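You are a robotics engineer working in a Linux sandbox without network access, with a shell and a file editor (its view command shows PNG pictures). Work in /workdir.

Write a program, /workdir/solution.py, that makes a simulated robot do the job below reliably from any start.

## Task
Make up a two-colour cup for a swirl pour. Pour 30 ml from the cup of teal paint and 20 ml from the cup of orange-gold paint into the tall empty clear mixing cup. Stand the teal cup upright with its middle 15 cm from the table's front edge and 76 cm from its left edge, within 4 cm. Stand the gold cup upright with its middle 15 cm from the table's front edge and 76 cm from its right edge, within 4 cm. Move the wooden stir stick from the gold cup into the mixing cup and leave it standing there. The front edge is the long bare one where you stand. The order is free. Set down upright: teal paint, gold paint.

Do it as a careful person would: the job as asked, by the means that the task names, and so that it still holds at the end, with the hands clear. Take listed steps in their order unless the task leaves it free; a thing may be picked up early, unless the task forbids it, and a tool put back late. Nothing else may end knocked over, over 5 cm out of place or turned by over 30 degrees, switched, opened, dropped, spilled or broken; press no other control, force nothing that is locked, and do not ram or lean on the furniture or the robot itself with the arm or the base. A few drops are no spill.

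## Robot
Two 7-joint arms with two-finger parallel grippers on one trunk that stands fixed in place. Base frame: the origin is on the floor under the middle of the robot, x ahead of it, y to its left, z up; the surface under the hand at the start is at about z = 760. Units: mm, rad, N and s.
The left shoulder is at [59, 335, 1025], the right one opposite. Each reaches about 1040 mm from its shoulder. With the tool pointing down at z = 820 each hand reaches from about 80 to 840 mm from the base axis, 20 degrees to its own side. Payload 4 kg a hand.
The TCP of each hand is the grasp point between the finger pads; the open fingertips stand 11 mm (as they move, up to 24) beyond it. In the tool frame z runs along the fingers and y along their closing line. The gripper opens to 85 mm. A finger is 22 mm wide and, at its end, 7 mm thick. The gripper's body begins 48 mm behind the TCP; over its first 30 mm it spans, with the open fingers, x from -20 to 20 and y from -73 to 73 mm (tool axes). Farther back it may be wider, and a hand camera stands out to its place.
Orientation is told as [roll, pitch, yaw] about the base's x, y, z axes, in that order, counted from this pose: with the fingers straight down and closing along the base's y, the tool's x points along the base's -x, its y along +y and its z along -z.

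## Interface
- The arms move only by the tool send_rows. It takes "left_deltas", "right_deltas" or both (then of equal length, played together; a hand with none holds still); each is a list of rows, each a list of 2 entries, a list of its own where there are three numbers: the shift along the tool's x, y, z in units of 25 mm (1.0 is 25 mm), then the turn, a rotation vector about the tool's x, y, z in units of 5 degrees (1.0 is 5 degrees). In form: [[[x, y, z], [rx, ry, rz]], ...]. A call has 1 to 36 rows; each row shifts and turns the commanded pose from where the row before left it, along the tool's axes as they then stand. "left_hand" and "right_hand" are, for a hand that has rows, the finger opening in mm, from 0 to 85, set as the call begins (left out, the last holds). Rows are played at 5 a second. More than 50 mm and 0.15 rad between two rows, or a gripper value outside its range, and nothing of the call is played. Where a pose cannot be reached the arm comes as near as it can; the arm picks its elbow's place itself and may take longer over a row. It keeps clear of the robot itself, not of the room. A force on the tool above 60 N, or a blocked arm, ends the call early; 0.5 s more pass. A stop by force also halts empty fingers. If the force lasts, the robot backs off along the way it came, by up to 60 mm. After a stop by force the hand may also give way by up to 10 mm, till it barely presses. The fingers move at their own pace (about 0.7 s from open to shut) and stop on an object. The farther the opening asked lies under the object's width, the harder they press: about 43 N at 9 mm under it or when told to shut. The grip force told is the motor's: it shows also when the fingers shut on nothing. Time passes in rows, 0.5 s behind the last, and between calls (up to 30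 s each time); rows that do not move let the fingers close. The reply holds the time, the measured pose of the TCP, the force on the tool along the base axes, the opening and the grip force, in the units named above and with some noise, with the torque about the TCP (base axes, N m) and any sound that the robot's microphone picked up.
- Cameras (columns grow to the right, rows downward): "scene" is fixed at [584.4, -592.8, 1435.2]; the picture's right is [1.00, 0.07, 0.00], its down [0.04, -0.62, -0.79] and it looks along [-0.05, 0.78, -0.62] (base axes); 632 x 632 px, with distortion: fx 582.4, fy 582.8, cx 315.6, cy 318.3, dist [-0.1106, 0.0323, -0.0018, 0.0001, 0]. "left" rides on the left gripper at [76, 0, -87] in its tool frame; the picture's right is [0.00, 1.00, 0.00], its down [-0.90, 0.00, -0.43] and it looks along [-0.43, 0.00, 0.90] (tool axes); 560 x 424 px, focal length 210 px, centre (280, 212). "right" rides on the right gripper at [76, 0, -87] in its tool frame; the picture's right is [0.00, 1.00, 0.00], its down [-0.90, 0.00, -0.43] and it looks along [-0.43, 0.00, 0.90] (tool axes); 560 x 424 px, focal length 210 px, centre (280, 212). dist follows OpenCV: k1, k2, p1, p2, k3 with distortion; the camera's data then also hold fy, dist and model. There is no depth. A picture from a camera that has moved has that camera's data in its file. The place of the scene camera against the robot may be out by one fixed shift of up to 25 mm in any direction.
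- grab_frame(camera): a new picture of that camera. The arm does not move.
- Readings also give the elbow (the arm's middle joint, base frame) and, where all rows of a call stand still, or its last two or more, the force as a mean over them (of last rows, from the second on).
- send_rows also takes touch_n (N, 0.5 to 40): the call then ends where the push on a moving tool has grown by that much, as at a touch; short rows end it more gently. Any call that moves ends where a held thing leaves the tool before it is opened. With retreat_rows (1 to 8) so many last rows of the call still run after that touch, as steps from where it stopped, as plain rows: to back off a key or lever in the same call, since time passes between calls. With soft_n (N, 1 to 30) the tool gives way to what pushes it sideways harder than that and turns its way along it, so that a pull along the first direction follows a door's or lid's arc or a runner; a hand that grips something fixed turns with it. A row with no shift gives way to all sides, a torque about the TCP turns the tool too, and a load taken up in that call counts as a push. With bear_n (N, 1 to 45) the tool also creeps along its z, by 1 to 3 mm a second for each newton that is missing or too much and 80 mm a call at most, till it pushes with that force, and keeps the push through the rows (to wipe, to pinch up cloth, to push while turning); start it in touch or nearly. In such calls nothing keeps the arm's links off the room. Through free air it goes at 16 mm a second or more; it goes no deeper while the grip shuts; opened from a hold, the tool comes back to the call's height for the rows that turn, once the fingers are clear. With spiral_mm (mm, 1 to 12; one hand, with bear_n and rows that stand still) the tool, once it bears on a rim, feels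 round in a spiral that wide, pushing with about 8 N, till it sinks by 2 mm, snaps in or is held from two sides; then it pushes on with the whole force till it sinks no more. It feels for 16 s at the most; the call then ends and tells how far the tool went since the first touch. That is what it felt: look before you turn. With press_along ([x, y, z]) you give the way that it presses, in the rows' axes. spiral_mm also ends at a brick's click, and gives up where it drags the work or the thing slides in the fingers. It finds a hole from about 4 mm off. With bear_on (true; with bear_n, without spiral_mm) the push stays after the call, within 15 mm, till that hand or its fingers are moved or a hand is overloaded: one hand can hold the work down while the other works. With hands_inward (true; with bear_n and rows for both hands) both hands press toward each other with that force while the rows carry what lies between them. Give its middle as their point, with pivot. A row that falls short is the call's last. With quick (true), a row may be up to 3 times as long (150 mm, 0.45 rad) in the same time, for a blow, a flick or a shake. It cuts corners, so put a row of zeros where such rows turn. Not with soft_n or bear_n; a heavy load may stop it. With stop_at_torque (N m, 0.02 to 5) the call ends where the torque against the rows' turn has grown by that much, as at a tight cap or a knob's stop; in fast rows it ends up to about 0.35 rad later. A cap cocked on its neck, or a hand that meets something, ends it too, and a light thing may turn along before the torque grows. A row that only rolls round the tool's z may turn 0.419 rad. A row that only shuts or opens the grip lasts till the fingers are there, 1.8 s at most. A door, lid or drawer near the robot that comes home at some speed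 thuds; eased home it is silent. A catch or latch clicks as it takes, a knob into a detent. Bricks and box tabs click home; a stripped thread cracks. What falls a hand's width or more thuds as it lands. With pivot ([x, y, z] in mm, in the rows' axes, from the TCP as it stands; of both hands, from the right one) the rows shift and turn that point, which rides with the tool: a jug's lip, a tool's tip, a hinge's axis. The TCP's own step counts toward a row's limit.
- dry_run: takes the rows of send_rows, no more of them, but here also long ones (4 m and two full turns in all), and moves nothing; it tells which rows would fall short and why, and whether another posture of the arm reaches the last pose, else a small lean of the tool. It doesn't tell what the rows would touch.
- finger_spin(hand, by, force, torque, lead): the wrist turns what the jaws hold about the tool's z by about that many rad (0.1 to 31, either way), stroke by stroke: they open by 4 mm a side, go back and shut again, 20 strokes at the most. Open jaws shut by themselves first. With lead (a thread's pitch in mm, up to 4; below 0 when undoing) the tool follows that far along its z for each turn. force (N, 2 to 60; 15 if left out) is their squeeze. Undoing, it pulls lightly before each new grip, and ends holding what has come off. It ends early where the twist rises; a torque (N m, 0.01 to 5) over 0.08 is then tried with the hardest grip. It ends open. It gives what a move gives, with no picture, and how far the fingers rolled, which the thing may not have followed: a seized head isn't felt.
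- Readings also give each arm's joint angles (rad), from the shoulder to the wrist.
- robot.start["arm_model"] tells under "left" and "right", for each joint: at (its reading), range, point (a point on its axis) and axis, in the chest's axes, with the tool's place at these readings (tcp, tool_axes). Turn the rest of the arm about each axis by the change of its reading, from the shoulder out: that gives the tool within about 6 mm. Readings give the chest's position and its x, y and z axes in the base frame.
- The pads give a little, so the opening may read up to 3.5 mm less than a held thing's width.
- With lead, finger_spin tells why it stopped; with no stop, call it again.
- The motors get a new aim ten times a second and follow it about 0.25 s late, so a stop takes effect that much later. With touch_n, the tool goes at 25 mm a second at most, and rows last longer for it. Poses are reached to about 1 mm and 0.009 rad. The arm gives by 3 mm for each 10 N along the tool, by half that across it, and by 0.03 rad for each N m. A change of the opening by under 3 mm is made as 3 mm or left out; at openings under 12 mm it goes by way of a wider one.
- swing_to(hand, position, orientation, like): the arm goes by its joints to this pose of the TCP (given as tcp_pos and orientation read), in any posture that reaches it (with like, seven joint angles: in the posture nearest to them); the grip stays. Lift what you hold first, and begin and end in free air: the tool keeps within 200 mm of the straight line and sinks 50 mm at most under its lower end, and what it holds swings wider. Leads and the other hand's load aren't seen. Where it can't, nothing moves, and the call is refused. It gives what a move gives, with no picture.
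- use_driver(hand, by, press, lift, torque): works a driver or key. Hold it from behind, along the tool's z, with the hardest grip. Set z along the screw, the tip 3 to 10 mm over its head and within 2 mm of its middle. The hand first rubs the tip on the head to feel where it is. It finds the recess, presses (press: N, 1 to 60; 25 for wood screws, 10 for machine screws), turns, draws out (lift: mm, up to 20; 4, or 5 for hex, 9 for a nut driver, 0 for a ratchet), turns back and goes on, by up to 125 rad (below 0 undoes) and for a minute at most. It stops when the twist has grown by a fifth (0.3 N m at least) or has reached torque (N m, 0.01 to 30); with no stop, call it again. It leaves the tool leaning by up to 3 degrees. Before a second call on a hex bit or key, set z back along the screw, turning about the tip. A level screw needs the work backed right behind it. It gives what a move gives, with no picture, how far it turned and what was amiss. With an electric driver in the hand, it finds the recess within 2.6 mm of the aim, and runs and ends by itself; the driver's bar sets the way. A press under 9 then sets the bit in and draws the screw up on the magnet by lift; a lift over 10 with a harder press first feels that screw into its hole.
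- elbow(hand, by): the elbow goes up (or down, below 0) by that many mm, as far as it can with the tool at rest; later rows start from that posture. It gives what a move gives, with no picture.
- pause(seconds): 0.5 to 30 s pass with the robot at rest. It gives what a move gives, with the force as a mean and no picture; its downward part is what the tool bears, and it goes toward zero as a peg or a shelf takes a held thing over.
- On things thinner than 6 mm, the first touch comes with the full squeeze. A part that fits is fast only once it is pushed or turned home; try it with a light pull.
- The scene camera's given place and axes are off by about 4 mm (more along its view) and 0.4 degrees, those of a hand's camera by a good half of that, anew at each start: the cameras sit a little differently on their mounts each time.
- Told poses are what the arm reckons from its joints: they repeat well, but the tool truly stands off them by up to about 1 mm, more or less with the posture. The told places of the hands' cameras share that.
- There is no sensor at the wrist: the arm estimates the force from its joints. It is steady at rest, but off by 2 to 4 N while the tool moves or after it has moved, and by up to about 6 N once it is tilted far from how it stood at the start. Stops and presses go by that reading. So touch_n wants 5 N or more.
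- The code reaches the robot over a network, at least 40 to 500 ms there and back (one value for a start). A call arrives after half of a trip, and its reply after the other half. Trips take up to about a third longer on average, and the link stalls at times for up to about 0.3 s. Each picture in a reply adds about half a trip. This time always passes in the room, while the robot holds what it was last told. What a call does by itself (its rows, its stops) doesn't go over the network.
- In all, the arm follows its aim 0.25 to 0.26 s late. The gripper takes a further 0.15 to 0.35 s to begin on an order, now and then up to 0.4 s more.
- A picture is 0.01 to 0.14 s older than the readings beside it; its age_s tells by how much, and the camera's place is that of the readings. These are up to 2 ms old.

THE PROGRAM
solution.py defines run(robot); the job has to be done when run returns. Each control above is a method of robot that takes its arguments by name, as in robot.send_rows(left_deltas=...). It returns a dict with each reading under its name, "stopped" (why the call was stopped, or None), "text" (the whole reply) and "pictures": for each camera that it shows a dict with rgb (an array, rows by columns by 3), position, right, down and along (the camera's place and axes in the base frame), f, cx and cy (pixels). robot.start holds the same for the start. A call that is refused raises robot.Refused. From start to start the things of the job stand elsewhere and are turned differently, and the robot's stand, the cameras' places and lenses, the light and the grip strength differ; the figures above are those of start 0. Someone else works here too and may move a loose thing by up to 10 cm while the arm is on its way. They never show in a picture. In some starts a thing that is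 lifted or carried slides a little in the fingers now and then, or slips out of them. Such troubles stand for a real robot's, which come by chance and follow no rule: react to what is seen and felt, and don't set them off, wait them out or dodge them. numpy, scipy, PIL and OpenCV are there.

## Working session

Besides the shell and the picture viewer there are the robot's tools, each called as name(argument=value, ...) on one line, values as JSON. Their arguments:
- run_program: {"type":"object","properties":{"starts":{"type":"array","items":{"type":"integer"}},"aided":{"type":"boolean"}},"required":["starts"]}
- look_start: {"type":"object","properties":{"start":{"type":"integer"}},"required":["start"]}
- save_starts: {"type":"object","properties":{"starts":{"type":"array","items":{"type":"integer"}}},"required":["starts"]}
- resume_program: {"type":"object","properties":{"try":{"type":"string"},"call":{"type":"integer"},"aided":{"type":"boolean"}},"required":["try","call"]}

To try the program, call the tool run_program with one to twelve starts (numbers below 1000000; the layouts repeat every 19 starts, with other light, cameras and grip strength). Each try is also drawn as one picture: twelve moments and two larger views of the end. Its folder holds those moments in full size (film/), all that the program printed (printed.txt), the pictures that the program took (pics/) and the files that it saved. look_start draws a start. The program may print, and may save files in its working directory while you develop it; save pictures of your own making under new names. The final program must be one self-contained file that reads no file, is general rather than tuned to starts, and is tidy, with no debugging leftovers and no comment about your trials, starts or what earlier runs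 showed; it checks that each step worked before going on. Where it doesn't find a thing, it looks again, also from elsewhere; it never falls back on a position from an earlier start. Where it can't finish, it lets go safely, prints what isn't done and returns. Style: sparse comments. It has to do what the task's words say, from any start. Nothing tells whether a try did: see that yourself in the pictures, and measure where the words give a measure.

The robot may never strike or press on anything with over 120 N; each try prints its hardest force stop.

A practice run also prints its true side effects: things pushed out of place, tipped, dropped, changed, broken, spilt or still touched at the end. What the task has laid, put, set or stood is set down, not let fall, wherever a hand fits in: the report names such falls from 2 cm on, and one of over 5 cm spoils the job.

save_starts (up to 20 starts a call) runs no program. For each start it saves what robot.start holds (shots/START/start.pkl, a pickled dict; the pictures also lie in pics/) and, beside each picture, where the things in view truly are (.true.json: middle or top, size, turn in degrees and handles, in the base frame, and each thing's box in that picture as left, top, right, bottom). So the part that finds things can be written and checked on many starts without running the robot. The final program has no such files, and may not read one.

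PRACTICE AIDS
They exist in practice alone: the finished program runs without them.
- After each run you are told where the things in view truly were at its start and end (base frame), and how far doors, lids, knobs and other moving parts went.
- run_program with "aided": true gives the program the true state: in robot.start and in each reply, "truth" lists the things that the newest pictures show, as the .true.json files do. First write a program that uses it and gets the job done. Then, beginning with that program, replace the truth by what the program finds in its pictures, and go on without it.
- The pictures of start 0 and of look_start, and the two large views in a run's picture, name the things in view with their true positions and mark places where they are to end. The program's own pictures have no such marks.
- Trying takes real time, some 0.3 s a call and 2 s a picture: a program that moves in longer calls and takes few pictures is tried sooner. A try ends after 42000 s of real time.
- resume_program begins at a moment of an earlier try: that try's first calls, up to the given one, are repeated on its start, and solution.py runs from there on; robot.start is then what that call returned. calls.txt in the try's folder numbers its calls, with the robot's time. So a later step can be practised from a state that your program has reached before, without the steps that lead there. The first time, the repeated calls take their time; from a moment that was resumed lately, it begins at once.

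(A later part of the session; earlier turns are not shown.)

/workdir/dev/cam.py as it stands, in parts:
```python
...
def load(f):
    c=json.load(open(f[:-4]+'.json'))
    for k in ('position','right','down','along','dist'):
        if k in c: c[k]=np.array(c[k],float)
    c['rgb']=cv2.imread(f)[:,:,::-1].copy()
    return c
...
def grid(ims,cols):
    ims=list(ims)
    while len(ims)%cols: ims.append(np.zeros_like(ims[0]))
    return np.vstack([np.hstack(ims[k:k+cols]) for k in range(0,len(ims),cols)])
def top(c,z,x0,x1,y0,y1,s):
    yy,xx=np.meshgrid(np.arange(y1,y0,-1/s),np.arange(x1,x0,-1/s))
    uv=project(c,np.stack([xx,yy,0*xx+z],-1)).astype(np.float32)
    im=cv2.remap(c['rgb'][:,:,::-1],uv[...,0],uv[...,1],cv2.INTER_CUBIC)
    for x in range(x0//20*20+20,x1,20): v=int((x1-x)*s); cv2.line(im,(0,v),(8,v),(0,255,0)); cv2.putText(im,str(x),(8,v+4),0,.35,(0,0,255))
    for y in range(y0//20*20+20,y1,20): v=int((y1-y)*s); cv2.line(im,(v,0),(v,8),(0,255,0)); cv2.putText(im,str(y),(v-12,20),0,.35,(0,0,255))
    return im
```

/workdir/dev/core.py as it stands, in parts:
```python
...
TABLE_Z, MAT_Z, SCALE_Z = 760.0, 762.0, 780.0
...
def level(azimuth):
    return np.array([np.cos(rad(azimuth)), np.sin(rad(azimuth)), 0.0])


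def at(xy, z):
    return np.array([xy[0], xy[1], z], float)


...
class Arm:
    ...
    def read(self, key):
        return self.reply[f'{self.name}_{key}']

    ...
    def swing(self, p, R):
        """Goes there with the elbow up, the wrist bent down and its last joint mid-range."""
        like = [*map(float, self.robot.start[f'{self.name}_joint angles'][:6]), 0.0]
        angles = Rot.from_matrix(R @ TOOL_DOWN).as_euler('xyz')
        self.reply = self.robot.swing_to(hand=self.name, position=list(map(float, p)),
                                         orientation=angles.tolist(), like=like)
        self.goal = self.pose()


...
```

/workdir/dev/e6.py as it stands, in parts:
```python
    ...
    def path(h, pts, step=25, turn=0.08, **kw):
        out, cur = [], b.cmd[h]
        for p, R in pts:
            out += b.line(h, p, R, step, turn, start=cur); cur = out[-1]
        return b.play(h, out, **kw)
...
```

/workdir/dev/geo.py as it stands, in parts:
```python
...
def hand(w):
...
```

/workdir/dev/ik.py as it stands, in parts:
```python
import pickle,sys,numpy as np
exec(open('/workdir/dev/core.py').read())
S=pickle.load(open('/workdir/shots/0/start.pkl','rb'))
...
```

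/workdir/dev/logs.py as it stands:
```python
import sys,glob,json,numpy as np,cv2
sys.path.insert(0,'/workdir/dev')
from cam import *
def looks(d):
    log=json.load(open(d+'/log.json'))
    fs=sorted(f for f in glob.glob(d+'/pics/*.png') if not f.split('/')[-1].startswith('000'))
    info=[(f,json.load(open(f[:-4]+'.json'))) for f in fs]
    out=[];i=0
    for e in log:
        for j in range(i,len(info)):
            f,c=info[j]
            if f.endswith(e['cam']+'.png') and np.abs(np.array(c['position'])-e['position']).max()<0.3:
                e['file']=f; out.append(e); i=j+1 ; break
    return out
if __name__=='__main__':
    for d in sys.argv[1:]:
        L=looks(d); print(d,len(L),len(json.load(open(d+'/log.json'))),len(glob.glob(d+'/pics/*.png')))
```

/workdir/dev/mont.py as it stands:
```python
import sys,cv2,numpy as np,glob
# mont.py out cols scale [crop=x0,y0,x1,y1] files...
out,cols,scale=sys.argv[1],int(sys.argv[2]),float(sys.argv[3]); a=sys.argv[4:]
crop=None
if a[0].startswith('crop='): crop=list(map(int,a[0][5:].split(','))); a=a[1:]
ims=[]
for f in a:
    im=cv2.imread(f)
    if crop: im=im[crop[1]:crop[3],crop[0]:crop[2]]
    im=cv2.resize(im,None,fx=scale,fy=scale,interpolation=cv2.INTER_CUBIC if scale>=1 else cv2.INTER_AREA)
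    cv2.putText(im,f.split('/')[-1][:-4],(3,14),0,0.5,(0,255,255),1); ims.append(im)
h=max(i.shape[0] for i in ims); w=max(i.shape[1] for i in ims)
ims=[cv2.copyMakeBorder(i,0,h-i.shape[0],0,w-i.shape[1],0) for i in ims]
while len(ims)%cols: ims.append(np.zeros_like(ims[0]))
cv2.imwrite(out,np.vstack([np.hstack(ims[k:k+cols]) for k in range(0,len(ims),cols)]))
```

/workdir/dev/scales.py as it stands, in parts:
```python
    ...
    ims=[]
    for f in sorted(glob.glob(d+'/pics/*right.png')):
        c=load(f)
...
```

View /workdir/runs/018_start14/film.png

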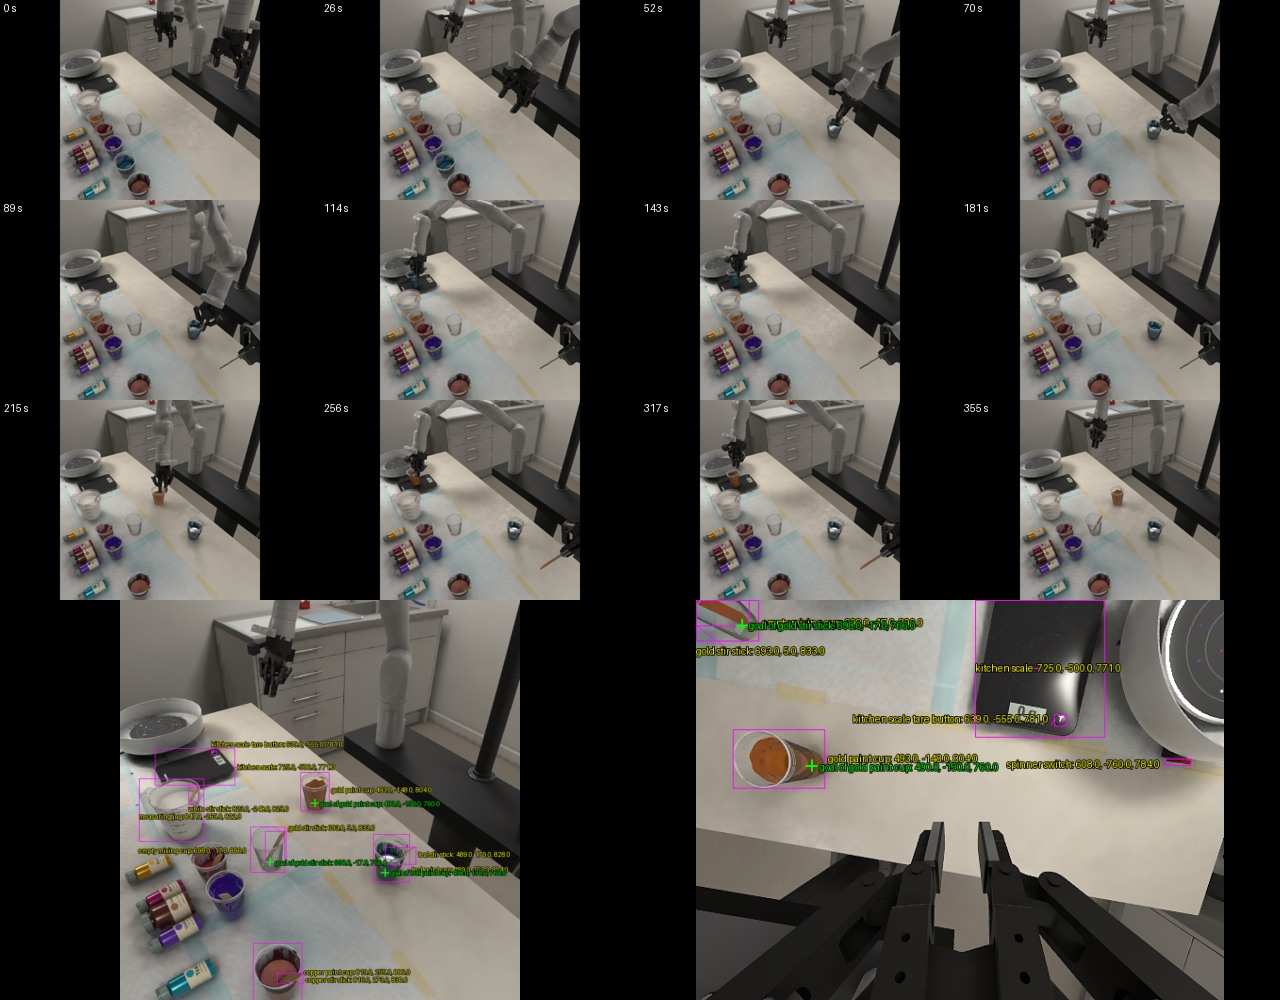

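resume_program(try="018_start9", call=45, aided=true)

```text
start 9: the program ran to its end; ended at 66 s after 4 calls; force stops 0; side effects: stick teal is still touched; picture: runs/019_start9/film.png
truly, at the start (base frame, mm): teal paint cup middle [771.0, 154.0, 806.0], turned -90.0 degrees; empty mixing cup middle [624.0, -18.0, 806.0], turned 49.0 degrees; bare table front top [417.0, 0.0, 760.0], turned -90.0 degrees; gold paint cup middle [784.0, -130.0, 806.0], turned -90.0 degrees; gold stir stick middle [781.0, -111.0, 831.0], turned -173.0 degrees; cup pour top [624.0, -18.0, 766.0], turned 49.0 degrees
truly, at the end (base frame, mm): teal paint cup middle [440.0, 147.0, 804.0], turned -95.0 degrees; empty mixing cup middle [624.0, -18.0, 806.0], turned 49.0 degrees; bare table front top [417.0, 0.0, 760.0], turned -90.0 degrees; gold paint cup middle [784.0, -130.0, 806.0], turned -90.0 degrees; gold stir stick middle [781.0, -111.0, 831.0], turned -173.0 degrees; cup pour top [624.0, -18.0, 766.0], turned 49.0 degrees; teal stir stick middle [524.0, 396.0, 937.0], turned 170.0 degrees; small riser cup middle [670.0, 550.0, 788.0], turned -90.0 degrees; kitchen scale tare button middle [589.0, -555.0, 781.0], slid to -0.0 (shut 0.0, open 2.0); kitchen scale middle [675.0, -500.0, 771.0], turned -90.0 degrees; copper stir stick middle [766.0, 273.0, 830.0], turned -169.0 degrees; copper paint cup middle [769.0, 255.0, 806.0], turned -90.0 degrees; blank canvas middle [755.0, 635.0, 819.0], turned -90.0 degrees; drip tray middle [755.0, 635.0, 773.0], turned -90.0 degrees; small riser cup middle [670.0, 720.0, 788.0], turned -90.0 degrees; white stir stick middle [774.0, -247.0, 825.0], turned -103.0 degrees
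truly, parts that move: kitchen scale tare button slides from 0 (shut) to 2 (open) mm: -0 at the start, -0 to -0 on the way, -0 at the end; spinner switch turns from -12 (shut) to 12 (open) degrees: -12 at the start, -12 to -12 on the way, -12 at the end; spinner plate turns from 0 (shut) to 360 (open) degrees: -0 at the start, -0 to -0 on the way, -0 at the end
[1.642, -0.595, 1.449, 1.963, 0.714, 0.976, -0.269] [87.0, -559.9, 1376.9] [-0.77, 0.668, -0.731, 1.276, 0.089, 1.449, 0.29] [240.1, 514.0, 1358.1] [529.0, 419.9, 1003.3]
right hand would fall short: row 1, 2, 3 (row 1: joint 1 at its end (1 is at the shoulder); short by 209.0 mm and 0.105 rad; another posture of the arm reaches the last pose)
right hand would fall short: row 6, 7, 8, 9, 10, 11, 12, 13 (row 6: joint 1 at its end (1 is at the shoulder); short by 57.0 mm and 0.035 rad; another posture of the arm reaches the last pose)
right hand would fall short: row 1, 2, 3 (row 1: joint 1 at its end (1 is at the shoulder); short by 166.0 mm and 0.209 rad; another posture of the arm reaches the last pose)
right hand would fall short: row 6, 7, 8, 9, 10, 11, 12 (row 6: joint 1 at its end (1 is at the shoulder); short by 17.0 mm and 0.017 rad; another posture of the arm reaches the last pose)
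```

```bash
cd /workdir; python3 - <<'E'
import sys; sys.path.insert(0,'dev')
from logs import *
import PIL; from PIL import features; print(PIL.__version__, features.check('freetype2'), cv2.__version__)
fs=[]
for d in ('14','3'):
    L=looks('runs/018_start'+d)
    fs+=[e['file'] for e in L if e['tag'].endswith('display')][:2]+[e['file'] for e in L if e['tag'] in('scale',)]+[e['file'] for e in L if e['tag'] in('corner',)]+[e['file'] for e in L if e['tag'] in('survey',)][:1]
open('dev/fs.txt','w').write(' '.join(fs))
E
python3 dev/mont.py dev/a.png 3 0.9 $(cat dev/fs.txt)
```

```text
12.3.0 True 4.12.0
```

View /workdir/dev/a.png

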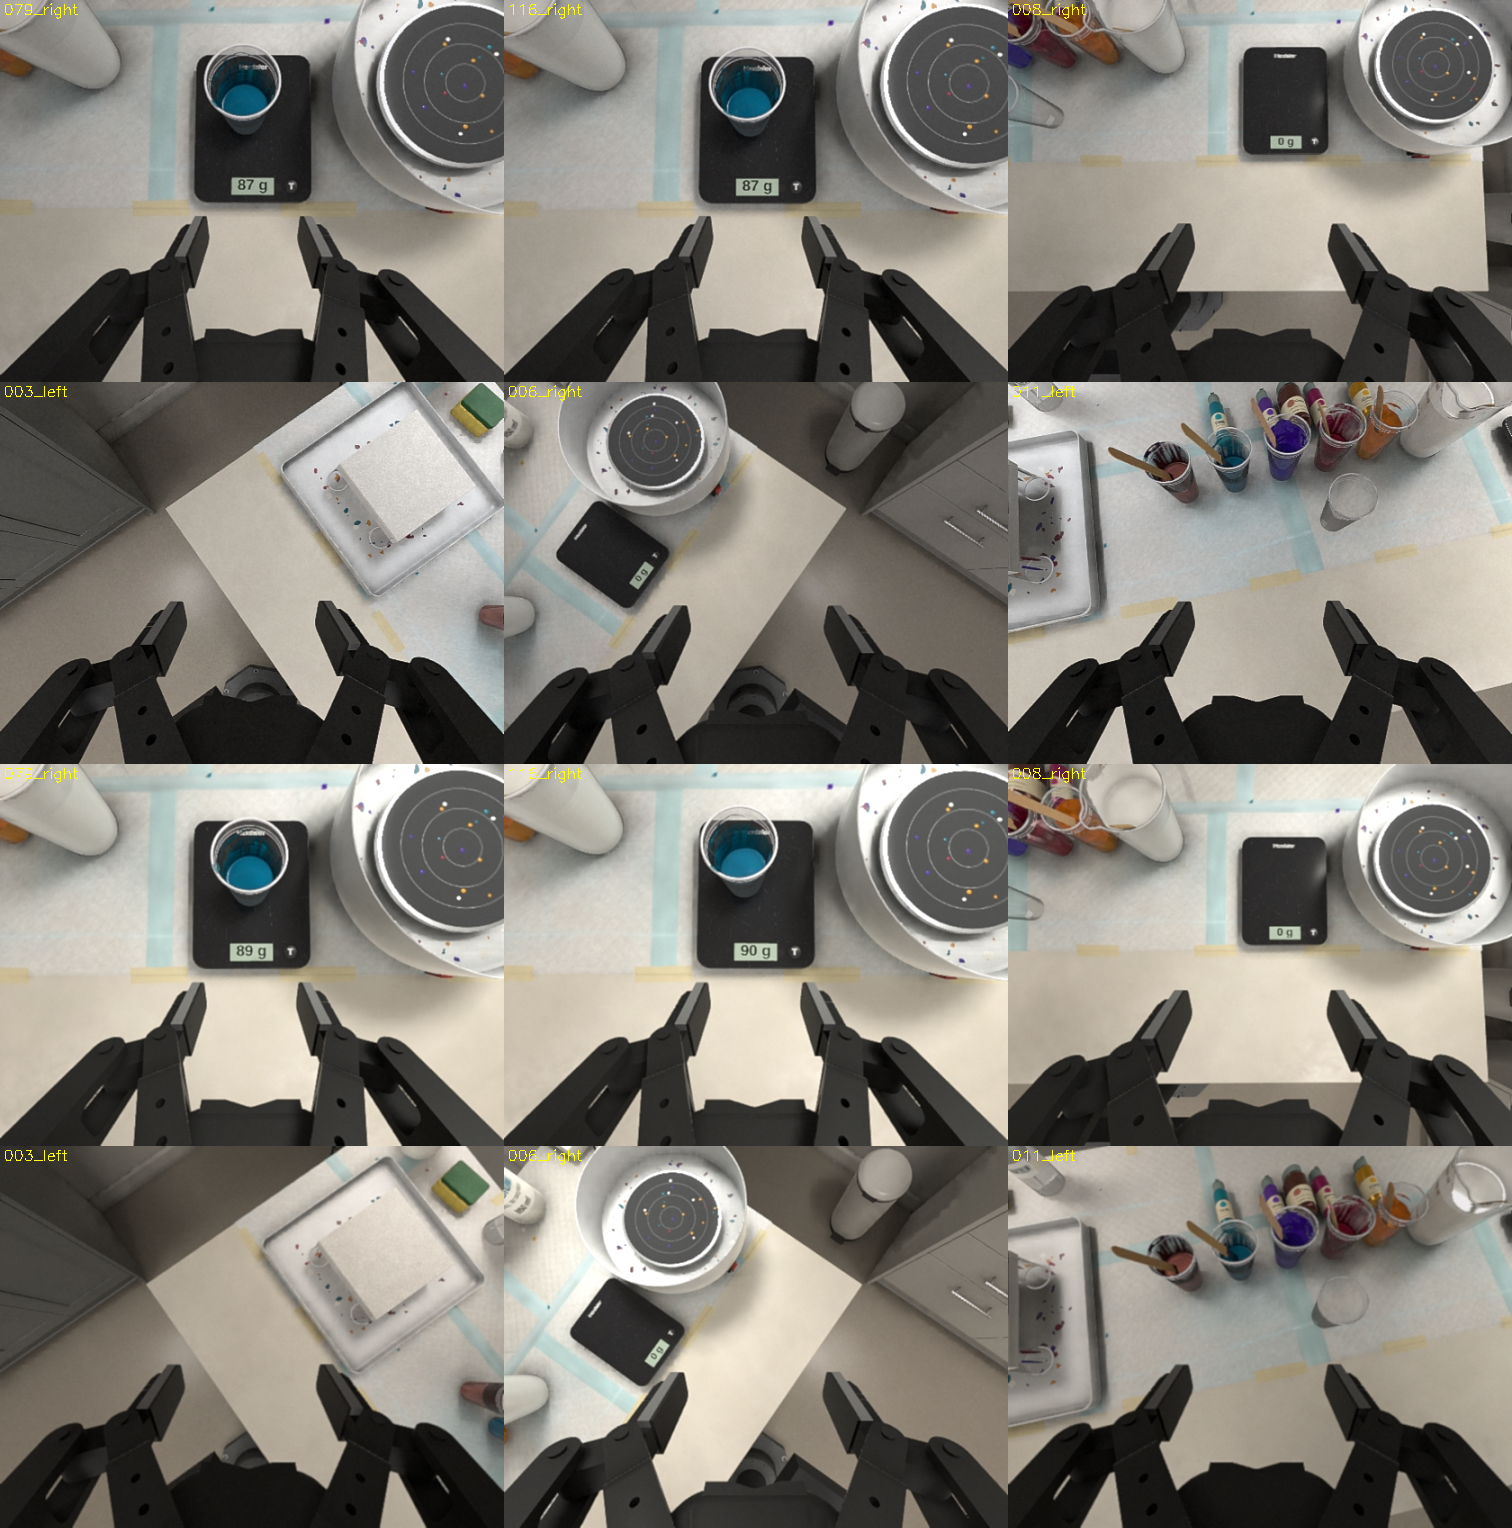

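```bash
cd /workdir; (fc-list 2>/dev/null | head -5); ls /usr/share/fonts 2>/dev/null; cat > dev/see_scale.py <<'E'


def project(shot, points):
    """Columns and rows of points in a hand camera's picture; NaN where they are out of view or behind the hand."""
    q = np.asarray(points, float) - shot['position']
    depth = q @ shot['along']
    with np.errstate(divide='ignore', invalid='ignore'):
        u = shot['cx'] + shot['f'] * (q @ shot['right']) / depth
        v = shot['cy'] + shot['f'] * (q @ shot['down']) / depth
    return np.where(depth > 10, u, -1e4).astype(np.float32), np.where(depth > 10, v, -1e4).astype(np.float32)


def sample(shot, points, image=None):
    u, v = project(shot, points)
    image = shot['rgb'].astype(np.float32) if image is None else image
    flat = [a.reshape(-1, a.shape[-1]) for a in (u, v)]
    values = cv2.remap(image, *flat, cv2.INTER_LINEAR, borderMode=cv2.BORDER_CONSTANT, borderValue=[np.nan] * 4)
    return values.reshape(u.shape + image.shape[2:])


def patch(centre, z, ahead, across, step, heading=0.0):
    """Level points round a centre, laid out as seen from above with the heading at the top."""
    a, b = np.meshgrid(np.arange(ahead, -ahead - 1e-6, -step), np.arange(across, -across - 1e-6, -step), indexing='ij')
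    return at(centre, z) + a[..., None] * level(heading) + b[..., None] * level(heading + 90)


def find_display(shot, near, reach, headings):
    """The middle and heading of the scale's display: a pale green oblong in a black plate."""
    step = 1.0 if reach < 60 else 2.0
    inside = patch((0, 0), 0, 17, 36, step)
    model = ((np.abs(inside[..., 0]) < 12.2) & (np.abs(inside[..., 1]) < 30)).astype(np.float32)
    best = 0.0, None, None
    for heading in headings:
        points = patch(near, SCALE_Z + 1, reach + 17, reach + 36, step, heading)
        green = np.nan_to_num(sample(shot, points)[..., 1])
        green = ndimage.grey_closing(green, int(5 / step) | 1)
        score = cv2.matchTemplate(green, model, cv2.TM_CCOEFF_NORMED)
        mean = lambda mask: cv2.matchTemplate(green, mask / mask.sum(), cv2.TM_CCORR)
        score[mean(model) < 1.8 * mean(1 - model) + 10] = 0
        i, j = np.unravel_index(score.argmax(), score.shape)
        if score[i, j] > best[0]:
            best = score[i, j], points[i + model.shape[0] // 2, j + model.shape[1] // 2, :2], heading
    return best
E
cat > dev/t_scale.py <<'E'
import sys; sys.path.insert(0,'dev')
from logs import *
import cam
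exec(open('dev/core.py').read()); exec(open('dev/see_scale.py').read())
ims=[]
import time
for d in sys.argv[1:]:
    if os.path.exists(d+'/log.json') if (os:=__import__('os')) else 0: fs=[(e['file'],e['tag']) for e in looks(d) if e['tag'].endswith('display') or e['tag']=='scale']
    else: fs=[(f,'old') for f in sorted(glob.glob(d+'/pics/*right.png'))[1:] if (c:=json.load(open(f[:-4]+'.json')))['position'][1]<-400 and c['along'][2]<-0.88]
    for f,tag in fs:
        c=load(f); t=time.time()
        s,xy,h=find_display(c,[590,-500],200,range(-30,31,6))
        s2,xy2,h2=find_display(c,xy,8,np.arange(h-5,h+5.1,1))
        print(f[5:],tag,round(s,2),xy,h,round(s2,2),xy2.round(1),h2,round(time.time()-t,2))
        if tag!='scale': ims.append(np.clip(sample(c,patch(xy2,781,14,32,1/3,h2))[...,::-1],0,255).astype(np.uint8))
cv2.imwrite('dev/a.png',cam.grid(ims,7)); np.save('dev/disp.npy',np.array(ims))
E
python3 dev/t_scale.py runs/013_start{116,217,14} runs/018_start{14,3} runs/008_start{8,9,11,12,13} | awk 'NR%4==1'
```

```text
013_start116/pics/084_right.png teal display 0.97 [ 539. -548.] 0 0.96 [ 539. -548.] 0.0 0.09
013_start217/pics/135_right.png teal display 0.95 [ 587. -498.] 0 0.96 [ 587. -497.] 0.0 0.08
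013_start14/pics/136_right.png teal display 0.92 [ 637. -502.] 0 0.95 [ 639. -501.] 0.0 0.07
013_start14/pics/383_right.png gold display 0.93 [ 637. -502.] 0 0.94 [ 639. -501.] 0.0 0.07
018_start14/pics/204_right.png gold display 0.92 [ 637. -502.] 0 0.94 [ 639. -502.] 0.0 0.07
018_start3/pics/116_right.png teal display 0.88 [ 585. -498.] 0 0.93 [ 587. -498.] 0.0 0.07
008_start8/pics/044_right.png old 0.92 [ 587. -498.] 0 0.94 [ 587. -498.] 0.0 0.07
008_start9/pics/047_right.png old 0.93 [ 589. -500.] 0 0.94 [ 590. -501.] 0.0 0.07
008_start11/pics/044_right.png old 0.92 [ 587. -502.] 0 0.96 [ 589. -501.] 0.0 0.06
008_start12/pics/047_right.png old 0.92 [ 591. -502.] 0 0.95 [ 591. -501.] 0.0 0.07
008_start13/pics/045_right.png old 0.87 [ 591. -452.] 0 0.93 [ 593. -451.] 0.0 0.07
```

View /workdir/dev/a.png

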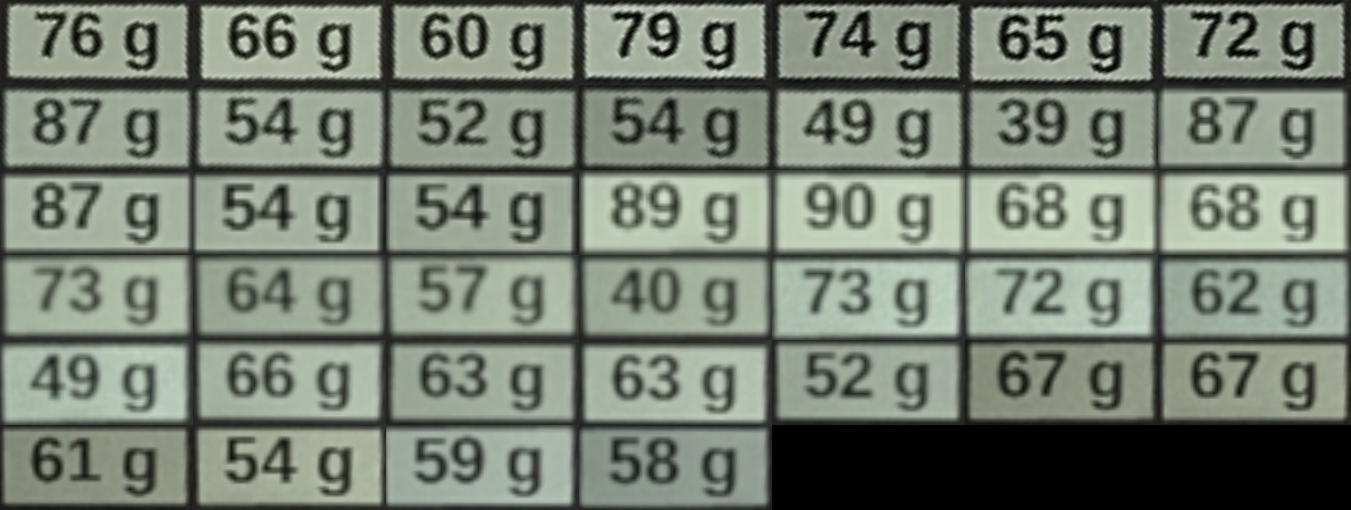

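```bash
cd /workdir; cat > dev/mkdigits.py <<'E'
import numpy as np,cv2
ims=np.load('dev/disp.npy')[...,1].astype(np.float32)
vals=[76,66,60,79,74,65,72,87,54,52,54,49,39,87,87,54,54,89,90,68,68,73,64,57,40,73,72,62,49,66,63,63,52,67,67,61,54,59,58]
g=ims[0][22:72,118:164]
cells={d:[] for d in range(10)}; offs=[]
for im,v in zip(ims,vals):
    s=cv2.matchTemplate(im[14:80,108:176],g,cv2.TM_CCOEFF_NORMED); i,j=np.unravel_index(s.argmax(),s.shape); dy,dx=i-8,j-10
    offs.append((dy,dx))
    for d,x in zip(str(v),(36,70)):
        c=im[11+dy:62+dy,x+dx:x+dx+36]; lo,hi=np.percentile(c,[3,90]); cells[int(d)].append((hi-c)/(hi-lo))
print(np.mean(offs,0),np.std(offs,0))
M=[np.mean(cells[d],0) for d in range(10)]
cv2.imwrite('dev/a.png',cv2.resize(np.clip(np.hstack(M),0,1)*255,None,fx=3,fy=3))
B=[cv2.resize(m,(12,17),interpolation=cv2.INTER_AREA)>0.55 for m in M]
for r in range(17): print(' '.join(''.join('#' if x else '.' for x in b[r]) for b in B))
E
python3 dev/mkdigits.py
```

```text
[ 1.41025641 -0.43589744] [1.14842029 1.15013649]
............ ............ ............ ............ ............ ..##........ ............ ............ ...###...... ............
..######.... ...####..... ..#######... ..######.... .....###.... ########.... ..######.... ##########.. .#######.... .#######....
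.####.###... ..#####..... .###..###... .###.####... ....#####... ###......... .###..###... .#########.. ###...###... .###..###...
.##....###.. .##.###..... .##....###.. .##....###.. ....#####... ##.......... .##......... .......##... ##.....##... ###....##...
.##....###.. ....###..... .......###.. .......###.. ...######... ##.......... ###......... ......###... ##.....##... ###....###..
###....###.. ....###..... .......###.. .......##... ..##..###... ###......... ###......... ......##.... ###...###... ##.....###..
###....###.. ....###..... .......##... .....####... ..#...###... ########.... #######..... .....##..... .#######.... ###....###..
###....###.. ....###..... .....####... ....####.... .##...###... #########... #########... ....###..... .#######.... ###...####..
###....###.. ....###..... ....####.... .....####... .#....###... ......###... ###...###... ....##...... ####.####... .#########..
###....###.. ....###..... ...###...... .......##... ##....###... .......##... ###....###.. ...###...... ##.....##... ...#######..
###....###.. ....###..... ..###....... .......###.. ##########.. .......###.. ###....###.. ...###...... ##.....###.. .......###..
.##....###.. ....###..... .###........ .......###.. ##########.. .......##... ###....###.. ...##....... ##.....###.. .......##...
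.###...##... ....###..... .###........ ###....###.. ......###... ##....###... .##....##... ..###....... ###...###... .##...###...
..#######... ..########.. ##########.. .########... ......###... ########.... .########... ..###....... #########... .#######....
...#####.... ..########.. ##########.. ..######.... .......#.... .######..... ..######.... ..###....... .#######.... ..#####.....
............ ............ ............ ............ ............ ............ ............ ............ ............ ............
............ ............ ............ ............ ............ ............ ............ ............ ............ ............[ WARN:0@0.049] global loadsave.cpp:1063 imwrite_ Unsupported depth image for selected encoder is fallbacked to CV_8U.
```

```bash
cd /workdir; ls; ls dev; wc -l dev/*.py; cat dev/core.py
```

```text
dev
pics
runs
shots
solution.py
start0
a.png
b.png
base.py
cal.py
cam.py
core.py
disp.npy
e1.py
e10.py
e11.py
e2.py
e3.py
e4.py
e5.py
e6.py
e7.py
e8.py
e9.py
fake.py
fs.txt
geo.py
ik.py
job.py
logs.py
lv.py
m0.png
m12.png
m18.png
m6.png
mkdigits.py
mont.py
old
opt1.py
opt2.py
opt3.py
sc2.py
scales.py
see_scale.py
sol_018.py
t_scale.py
truth_eyes.py
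v.png
v2.png
    90 dev/base.py
   217 dev/cal.py
    33 dev/cam.py
   198 dev/core.py
    29 dev/e1.py
    37 dev/e10.py
    46 dev/e11.py
    57 dev/e2.py
    26 dev/e3.py
    74 dev/e4.py
    55 dev/e5.py
   102 dev/e6.py
    71 dev/e7.py
    13 dev/e8.py
    32 dev/e9.py
    51 dev/fake.py
    29 dev/geo.py
    51 dev/ik.py
   235 dev/job.py
    17 dev/logs.py
    29 dev/lv.py
    15 dev/mkdigits.py
    15 dev/mont.py
    25 dev/opt1.py
    15 dev/opt2.py
    18 dev/opt3.py
    14 dev/sc2.py
    18 dev/scales.py
    43 dev/see_scale.py
   511 dev/sol_018.py
    16 dev/t_scale.py
    76 dev/truth_eyes.py
  2258 total
import itertools

import cv2
import numpy as np
from scipy import ndimage, optimize
from scipy.spatial.transform import Rotation as Rot

rad = np.radians
UP = np.array([0.0, 0.0, 1.0])
TOOL_DOWN = np.diag([-1.0, 1.0, -1.0])

TABLE_Z, MAT_Z, SCALE_Z = 760.0, 762.0, 780.0
CUP_HEIGHT, RIM_R, TAPER = 88.0, 36.5, 7.5
STICK_LENGTH = 150.0
POUR_SLANT, STRADDLE = 15.0, 22.0


class Trouble(Exception):
    pass


def unit(v):
    return np.asarray(v, float) / np.linalg.norm(v)


def level(azimuth):
    return np.array([np.cos(rad(azimuth)), np.sin(rad(azimuth)), 0.0])


def at(xy, z):
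    return np.array([xy[0], xy[1], z], float)


def turn(axis, degrees):
    return Rot.from_rotvec(unit(axis) * rad(degrees)).as_matrix()


def tool_axes(x, z):
    return np.column_stack([x, np.cross(z, x), z])


def aim(heading, dip):
    """Tool axes with the fingers along a heading, dipped below level, the camera on top."""
    return turn(level(heading + 90), dip) @ tool_axes(UP, level(heading))


def shifted(pose, by):
    return pose[0] + by, pose[1]


def between(poses, step, angle):
    """The poses after the first, filled in so that no step is longer than asked."""
    out = []
    for (p0, R0), (p1, R1) in zip(poses, poses[1:]):
        w = Rot.from_matrix(R1 @ R0.T).as_rotvec()
        n = max(1, int(np.ceil(max(np.linalg.norm(p1 - p0) / step, np.linalg.norm(w) / rad(angle)) - 1e-6)))
        s = np.arange(1, n + 1)[:, None] / n
        out += zip(p0 + s * (p1 - p0), Rot.from_rotvec(s * w).as_matrix() @ R0)
    return out


class Arm:
    def __init__(self, robot, name):
        self.robot, self.name, self.side = robot, name, 1 if name == 'left' else -1
        self.shoulder = np.array([59.0, 335.0 * self.side, 1025.0])
        self.reply = robot.start
        self.goal = self.pose()

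    def read(self, key):
        return self.reply[f'{self.name}_{key}']

    def pose(self):
        return (np.array(self.read('tcp_pos'), float),
                Rot.from_euler('xyz', self.read('orientation')).as_matrix() @ TOOL_DOWN)

    def rows(self, poses):
        rows = [[(R0.T @ (p1 - p0) / 25).tolist(), (Rot.from_matrix(R0.T @ R1).as_rotvec() / rad(5)).tolist()]
                for (p0, R0), (p1, R1) in zip([self.goal] + poses, poses)]
        return {f'{self.name}_deltas': rows}

    def spans(self, poses):
        stretch = [np.linalg.norm(p - R[:, 2] * 310 - self.shoulder) for p, R in poses]
        return 260 < min(stretch) and max(stretch) < 724

    def reaches(self, poses):
        poses = poses[::-(len(poses) // 37 + 1)][::-1]
        return 'every row is in reach' in self.robot.dry_run(**self.rows(poses))['text']

    def play(self, poses, width=None, **options):
        if width is not None:
            options[f'{self.name}_hand'] = float(width)
        for i in range(0, len(poses), 36):
            part = poses[i:i + 36]
            self.reply = self.robot.send_rows(**self.rows(part), **options)
            self.goal = part[-1]
            if self.reply['stopped'] or np.linalg.norm(self.pose()[0] - self.goal[0]) > 8:
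                self.goal = self.pose()
                raise Trouble(f"the {self.name} hand did not get where it was sent ({self.reply['stopped']})")

    def go(self, *poses, step=35.0, angle=7.0, **options):
        self.play(between([self.goal, *poses], step, angle), **options)

    def grip(self, width):
        for _ in range(3):
            try:
                return self.play([self.goal] * 2, width)
            except Trouble:
                self.flags = getattr(self, 'flags', 0) + 1

    def settle(self):
        """Counts the next move from where the hand really is."""
        self.reply = self.robot.pause(seconds=0.5)
        self.goal = self.pose()

    def swing(self, p, R):
        """Goes there with the elbow up, the wrist bent down and its last joint mid-range."""
        like = [*map(float, self.robot.start[f'{self.name}_joint angles'][:6]), 0.0]
        angles = Rot.from_matrix(R @ TOOL_DOWN).as_euler('xyz')
        self.reply = self.robot.swing_to(hand=self.name, position=list(map(float, p)),
                                         orientation=angles.tolist(), like=like)
        self.goal = self.pose()


def wall_pinch(slant):
    """The TCP and tool axes, in a cup's own frame, on the wall opposite its lip; the slant's sign is the camera's side."""
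    down, side = turn([0, 1, 0], -TAPER) @ -UP, np.array([0.0, np.sign(slant), 0.0])
    c, s = np.cos(rad(slant)), np.sin(rad(abs(slant)))
    return np.array([-35.0, 0, 0]) + down * 6 - side * 7 * s, tool_axes(side * c - down * s, down * c + side * s)


def hold_pose(rim, way, slant=POUR_SLANT, tilt=0.0):
    """The hand on a cup whose rim has its middle there and its lip that way."""
    cup = turn(level(way + 90), tilt) @ turn(UP, way)
    p, R = wall_pinch(slant)
    return rim + cup @ p, cup @ R


def pour_pose(over, way, tilt):
    """The lip above a point, as low as the rim of the cup that stands there allows."""
    lip = over + UP * np.interp(tilt, [35, 50, 60, 70], [78, 40, 30, 24])
    return hold_pose(lip - turn(level(way + 90), tilt) @ level(way) * RIM_R, way, tilt=tilt)


def stick_axes(azimuth, lean):
    """Columns: across the blade, through it, and along it towards its top."""
    return tool_axes(level(azimuth - 90), turn(level(azimuth + 90), lean) @ UP)


def stick_pose(foot, azimuth, lean, side, slant):
    """The pads on the faces of a stick's top; the fingers slant within the blade's plane."""
    across, _, along = stick_axes(azimuth, lean).T
    c, s = np.cos(rad(slant)), np.sin(rad(slant))
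    return foot + along * (STICK_LENGTH - 4), tool_axes(across * side * c + along * s, across * side * s - along * c)


# Heights and radii of what stands on the table; a stick may lean out of its cup to any side.
BARE_CUP = ([762, 846, 847, 850], [23.5, 34.5, 36.5, 36.5])
STICK_CUP = ([762, 846, 847, 852, 896], [23.5, 34.5, 36.5, 38, 62])
JUG = ([762, 882], [44, 61])


def hand_spheres(width, slant=None):
    """The hand, and a cup held at that slant, as spheres (x, y, z, radius) in the tool frame."""
    j, tip = width / 2, np.interp(width, [0, 30, 64, 85], [24, 22.5, 17, 11])
    half = [(x, j + 4, tip - d, 5) for x in (-6, 6) for d in (5, 14, 23, 32)]
    half += [(x, y, tip - d, 10) for x in (-5, 5) for y, d in ((j + 10, 48), (j + 22, 54), (j / 2 + 44, 76), (60, 100))]
    half += [(0, 0, z, 41) for z in range(-100, -270, -28)]
    half += [(0, 0, -290, 56), (0, 0, -325, 56), (85, 0, -101, 22), (56, 28, -154, 26), (-38, 0, -103, 24)]
    spheres = np.vstack([half, np.multiply(half, [1, -1, 1, 1])])
    if slant is None:
        return spheres
    p, R = wall_pinch(slant)
    cup = [(*R.T @ (level(a) * r - UP * d - p), 6) for d, r in ((4, 30.5), (30, 27), (56, 23), (82, 19))
           for a in range(0, 360, 20)]
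    return np.vstack([spheres, cup])


def clearance(poses, spheres, obstacles):
    P = np.array([p + spheres[:, :3] @ R.T for p, R in poses])
    gap = np.inf
    for xy, (heights, radii) in obstacles:
        beside = np.linalg.norm(P[..., :2] - xy, axis=-1) - np.interp(P[..., 2], heights, radii)
        above = np.maximum(P[..., 2] - heights[-1], 0)
        gap = min(gap, (np.hypot(np.maximum(beside, 0), above) - spheres[:, 3]).min())
    return gap


def route(start, end, obstacles):
    """Points of a short way for a cup across the table, with one bend, well clear of what stands there."""
    bends = (start + end) / 2 + np.array(list(itertools.product(range(-300, 61, 30), range(-300, 301, 30))))
    s = np.linspace(0, 1, 30)[:, None, None]
    ways = np.concatenate([start + s * (bends - start), bends + s * (end - bends)])
    gaps = np.min([np.linalg.norm(ways - xy, axis=-1) - np.interp(850, *shape) for xy, shape in obstacles], 0) - RIM_R
    steps = np.linalg.norm(np.diff(ways, axis=0), axis=-1)
    best = (steps * (1 + (np.maximum(35 - gaps[1:], 0) / 12) ** 2)).sum(0).argmin()
    along = np.r_[0, np.cumsum(steps[:, best])]
    marks = np.linspace(0, along[-1], int(along[-1] / 28) + 2)
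    return np.column_stack([np.interp(marks, along, ways[:, best, k]) for k in (0, 1)])
```

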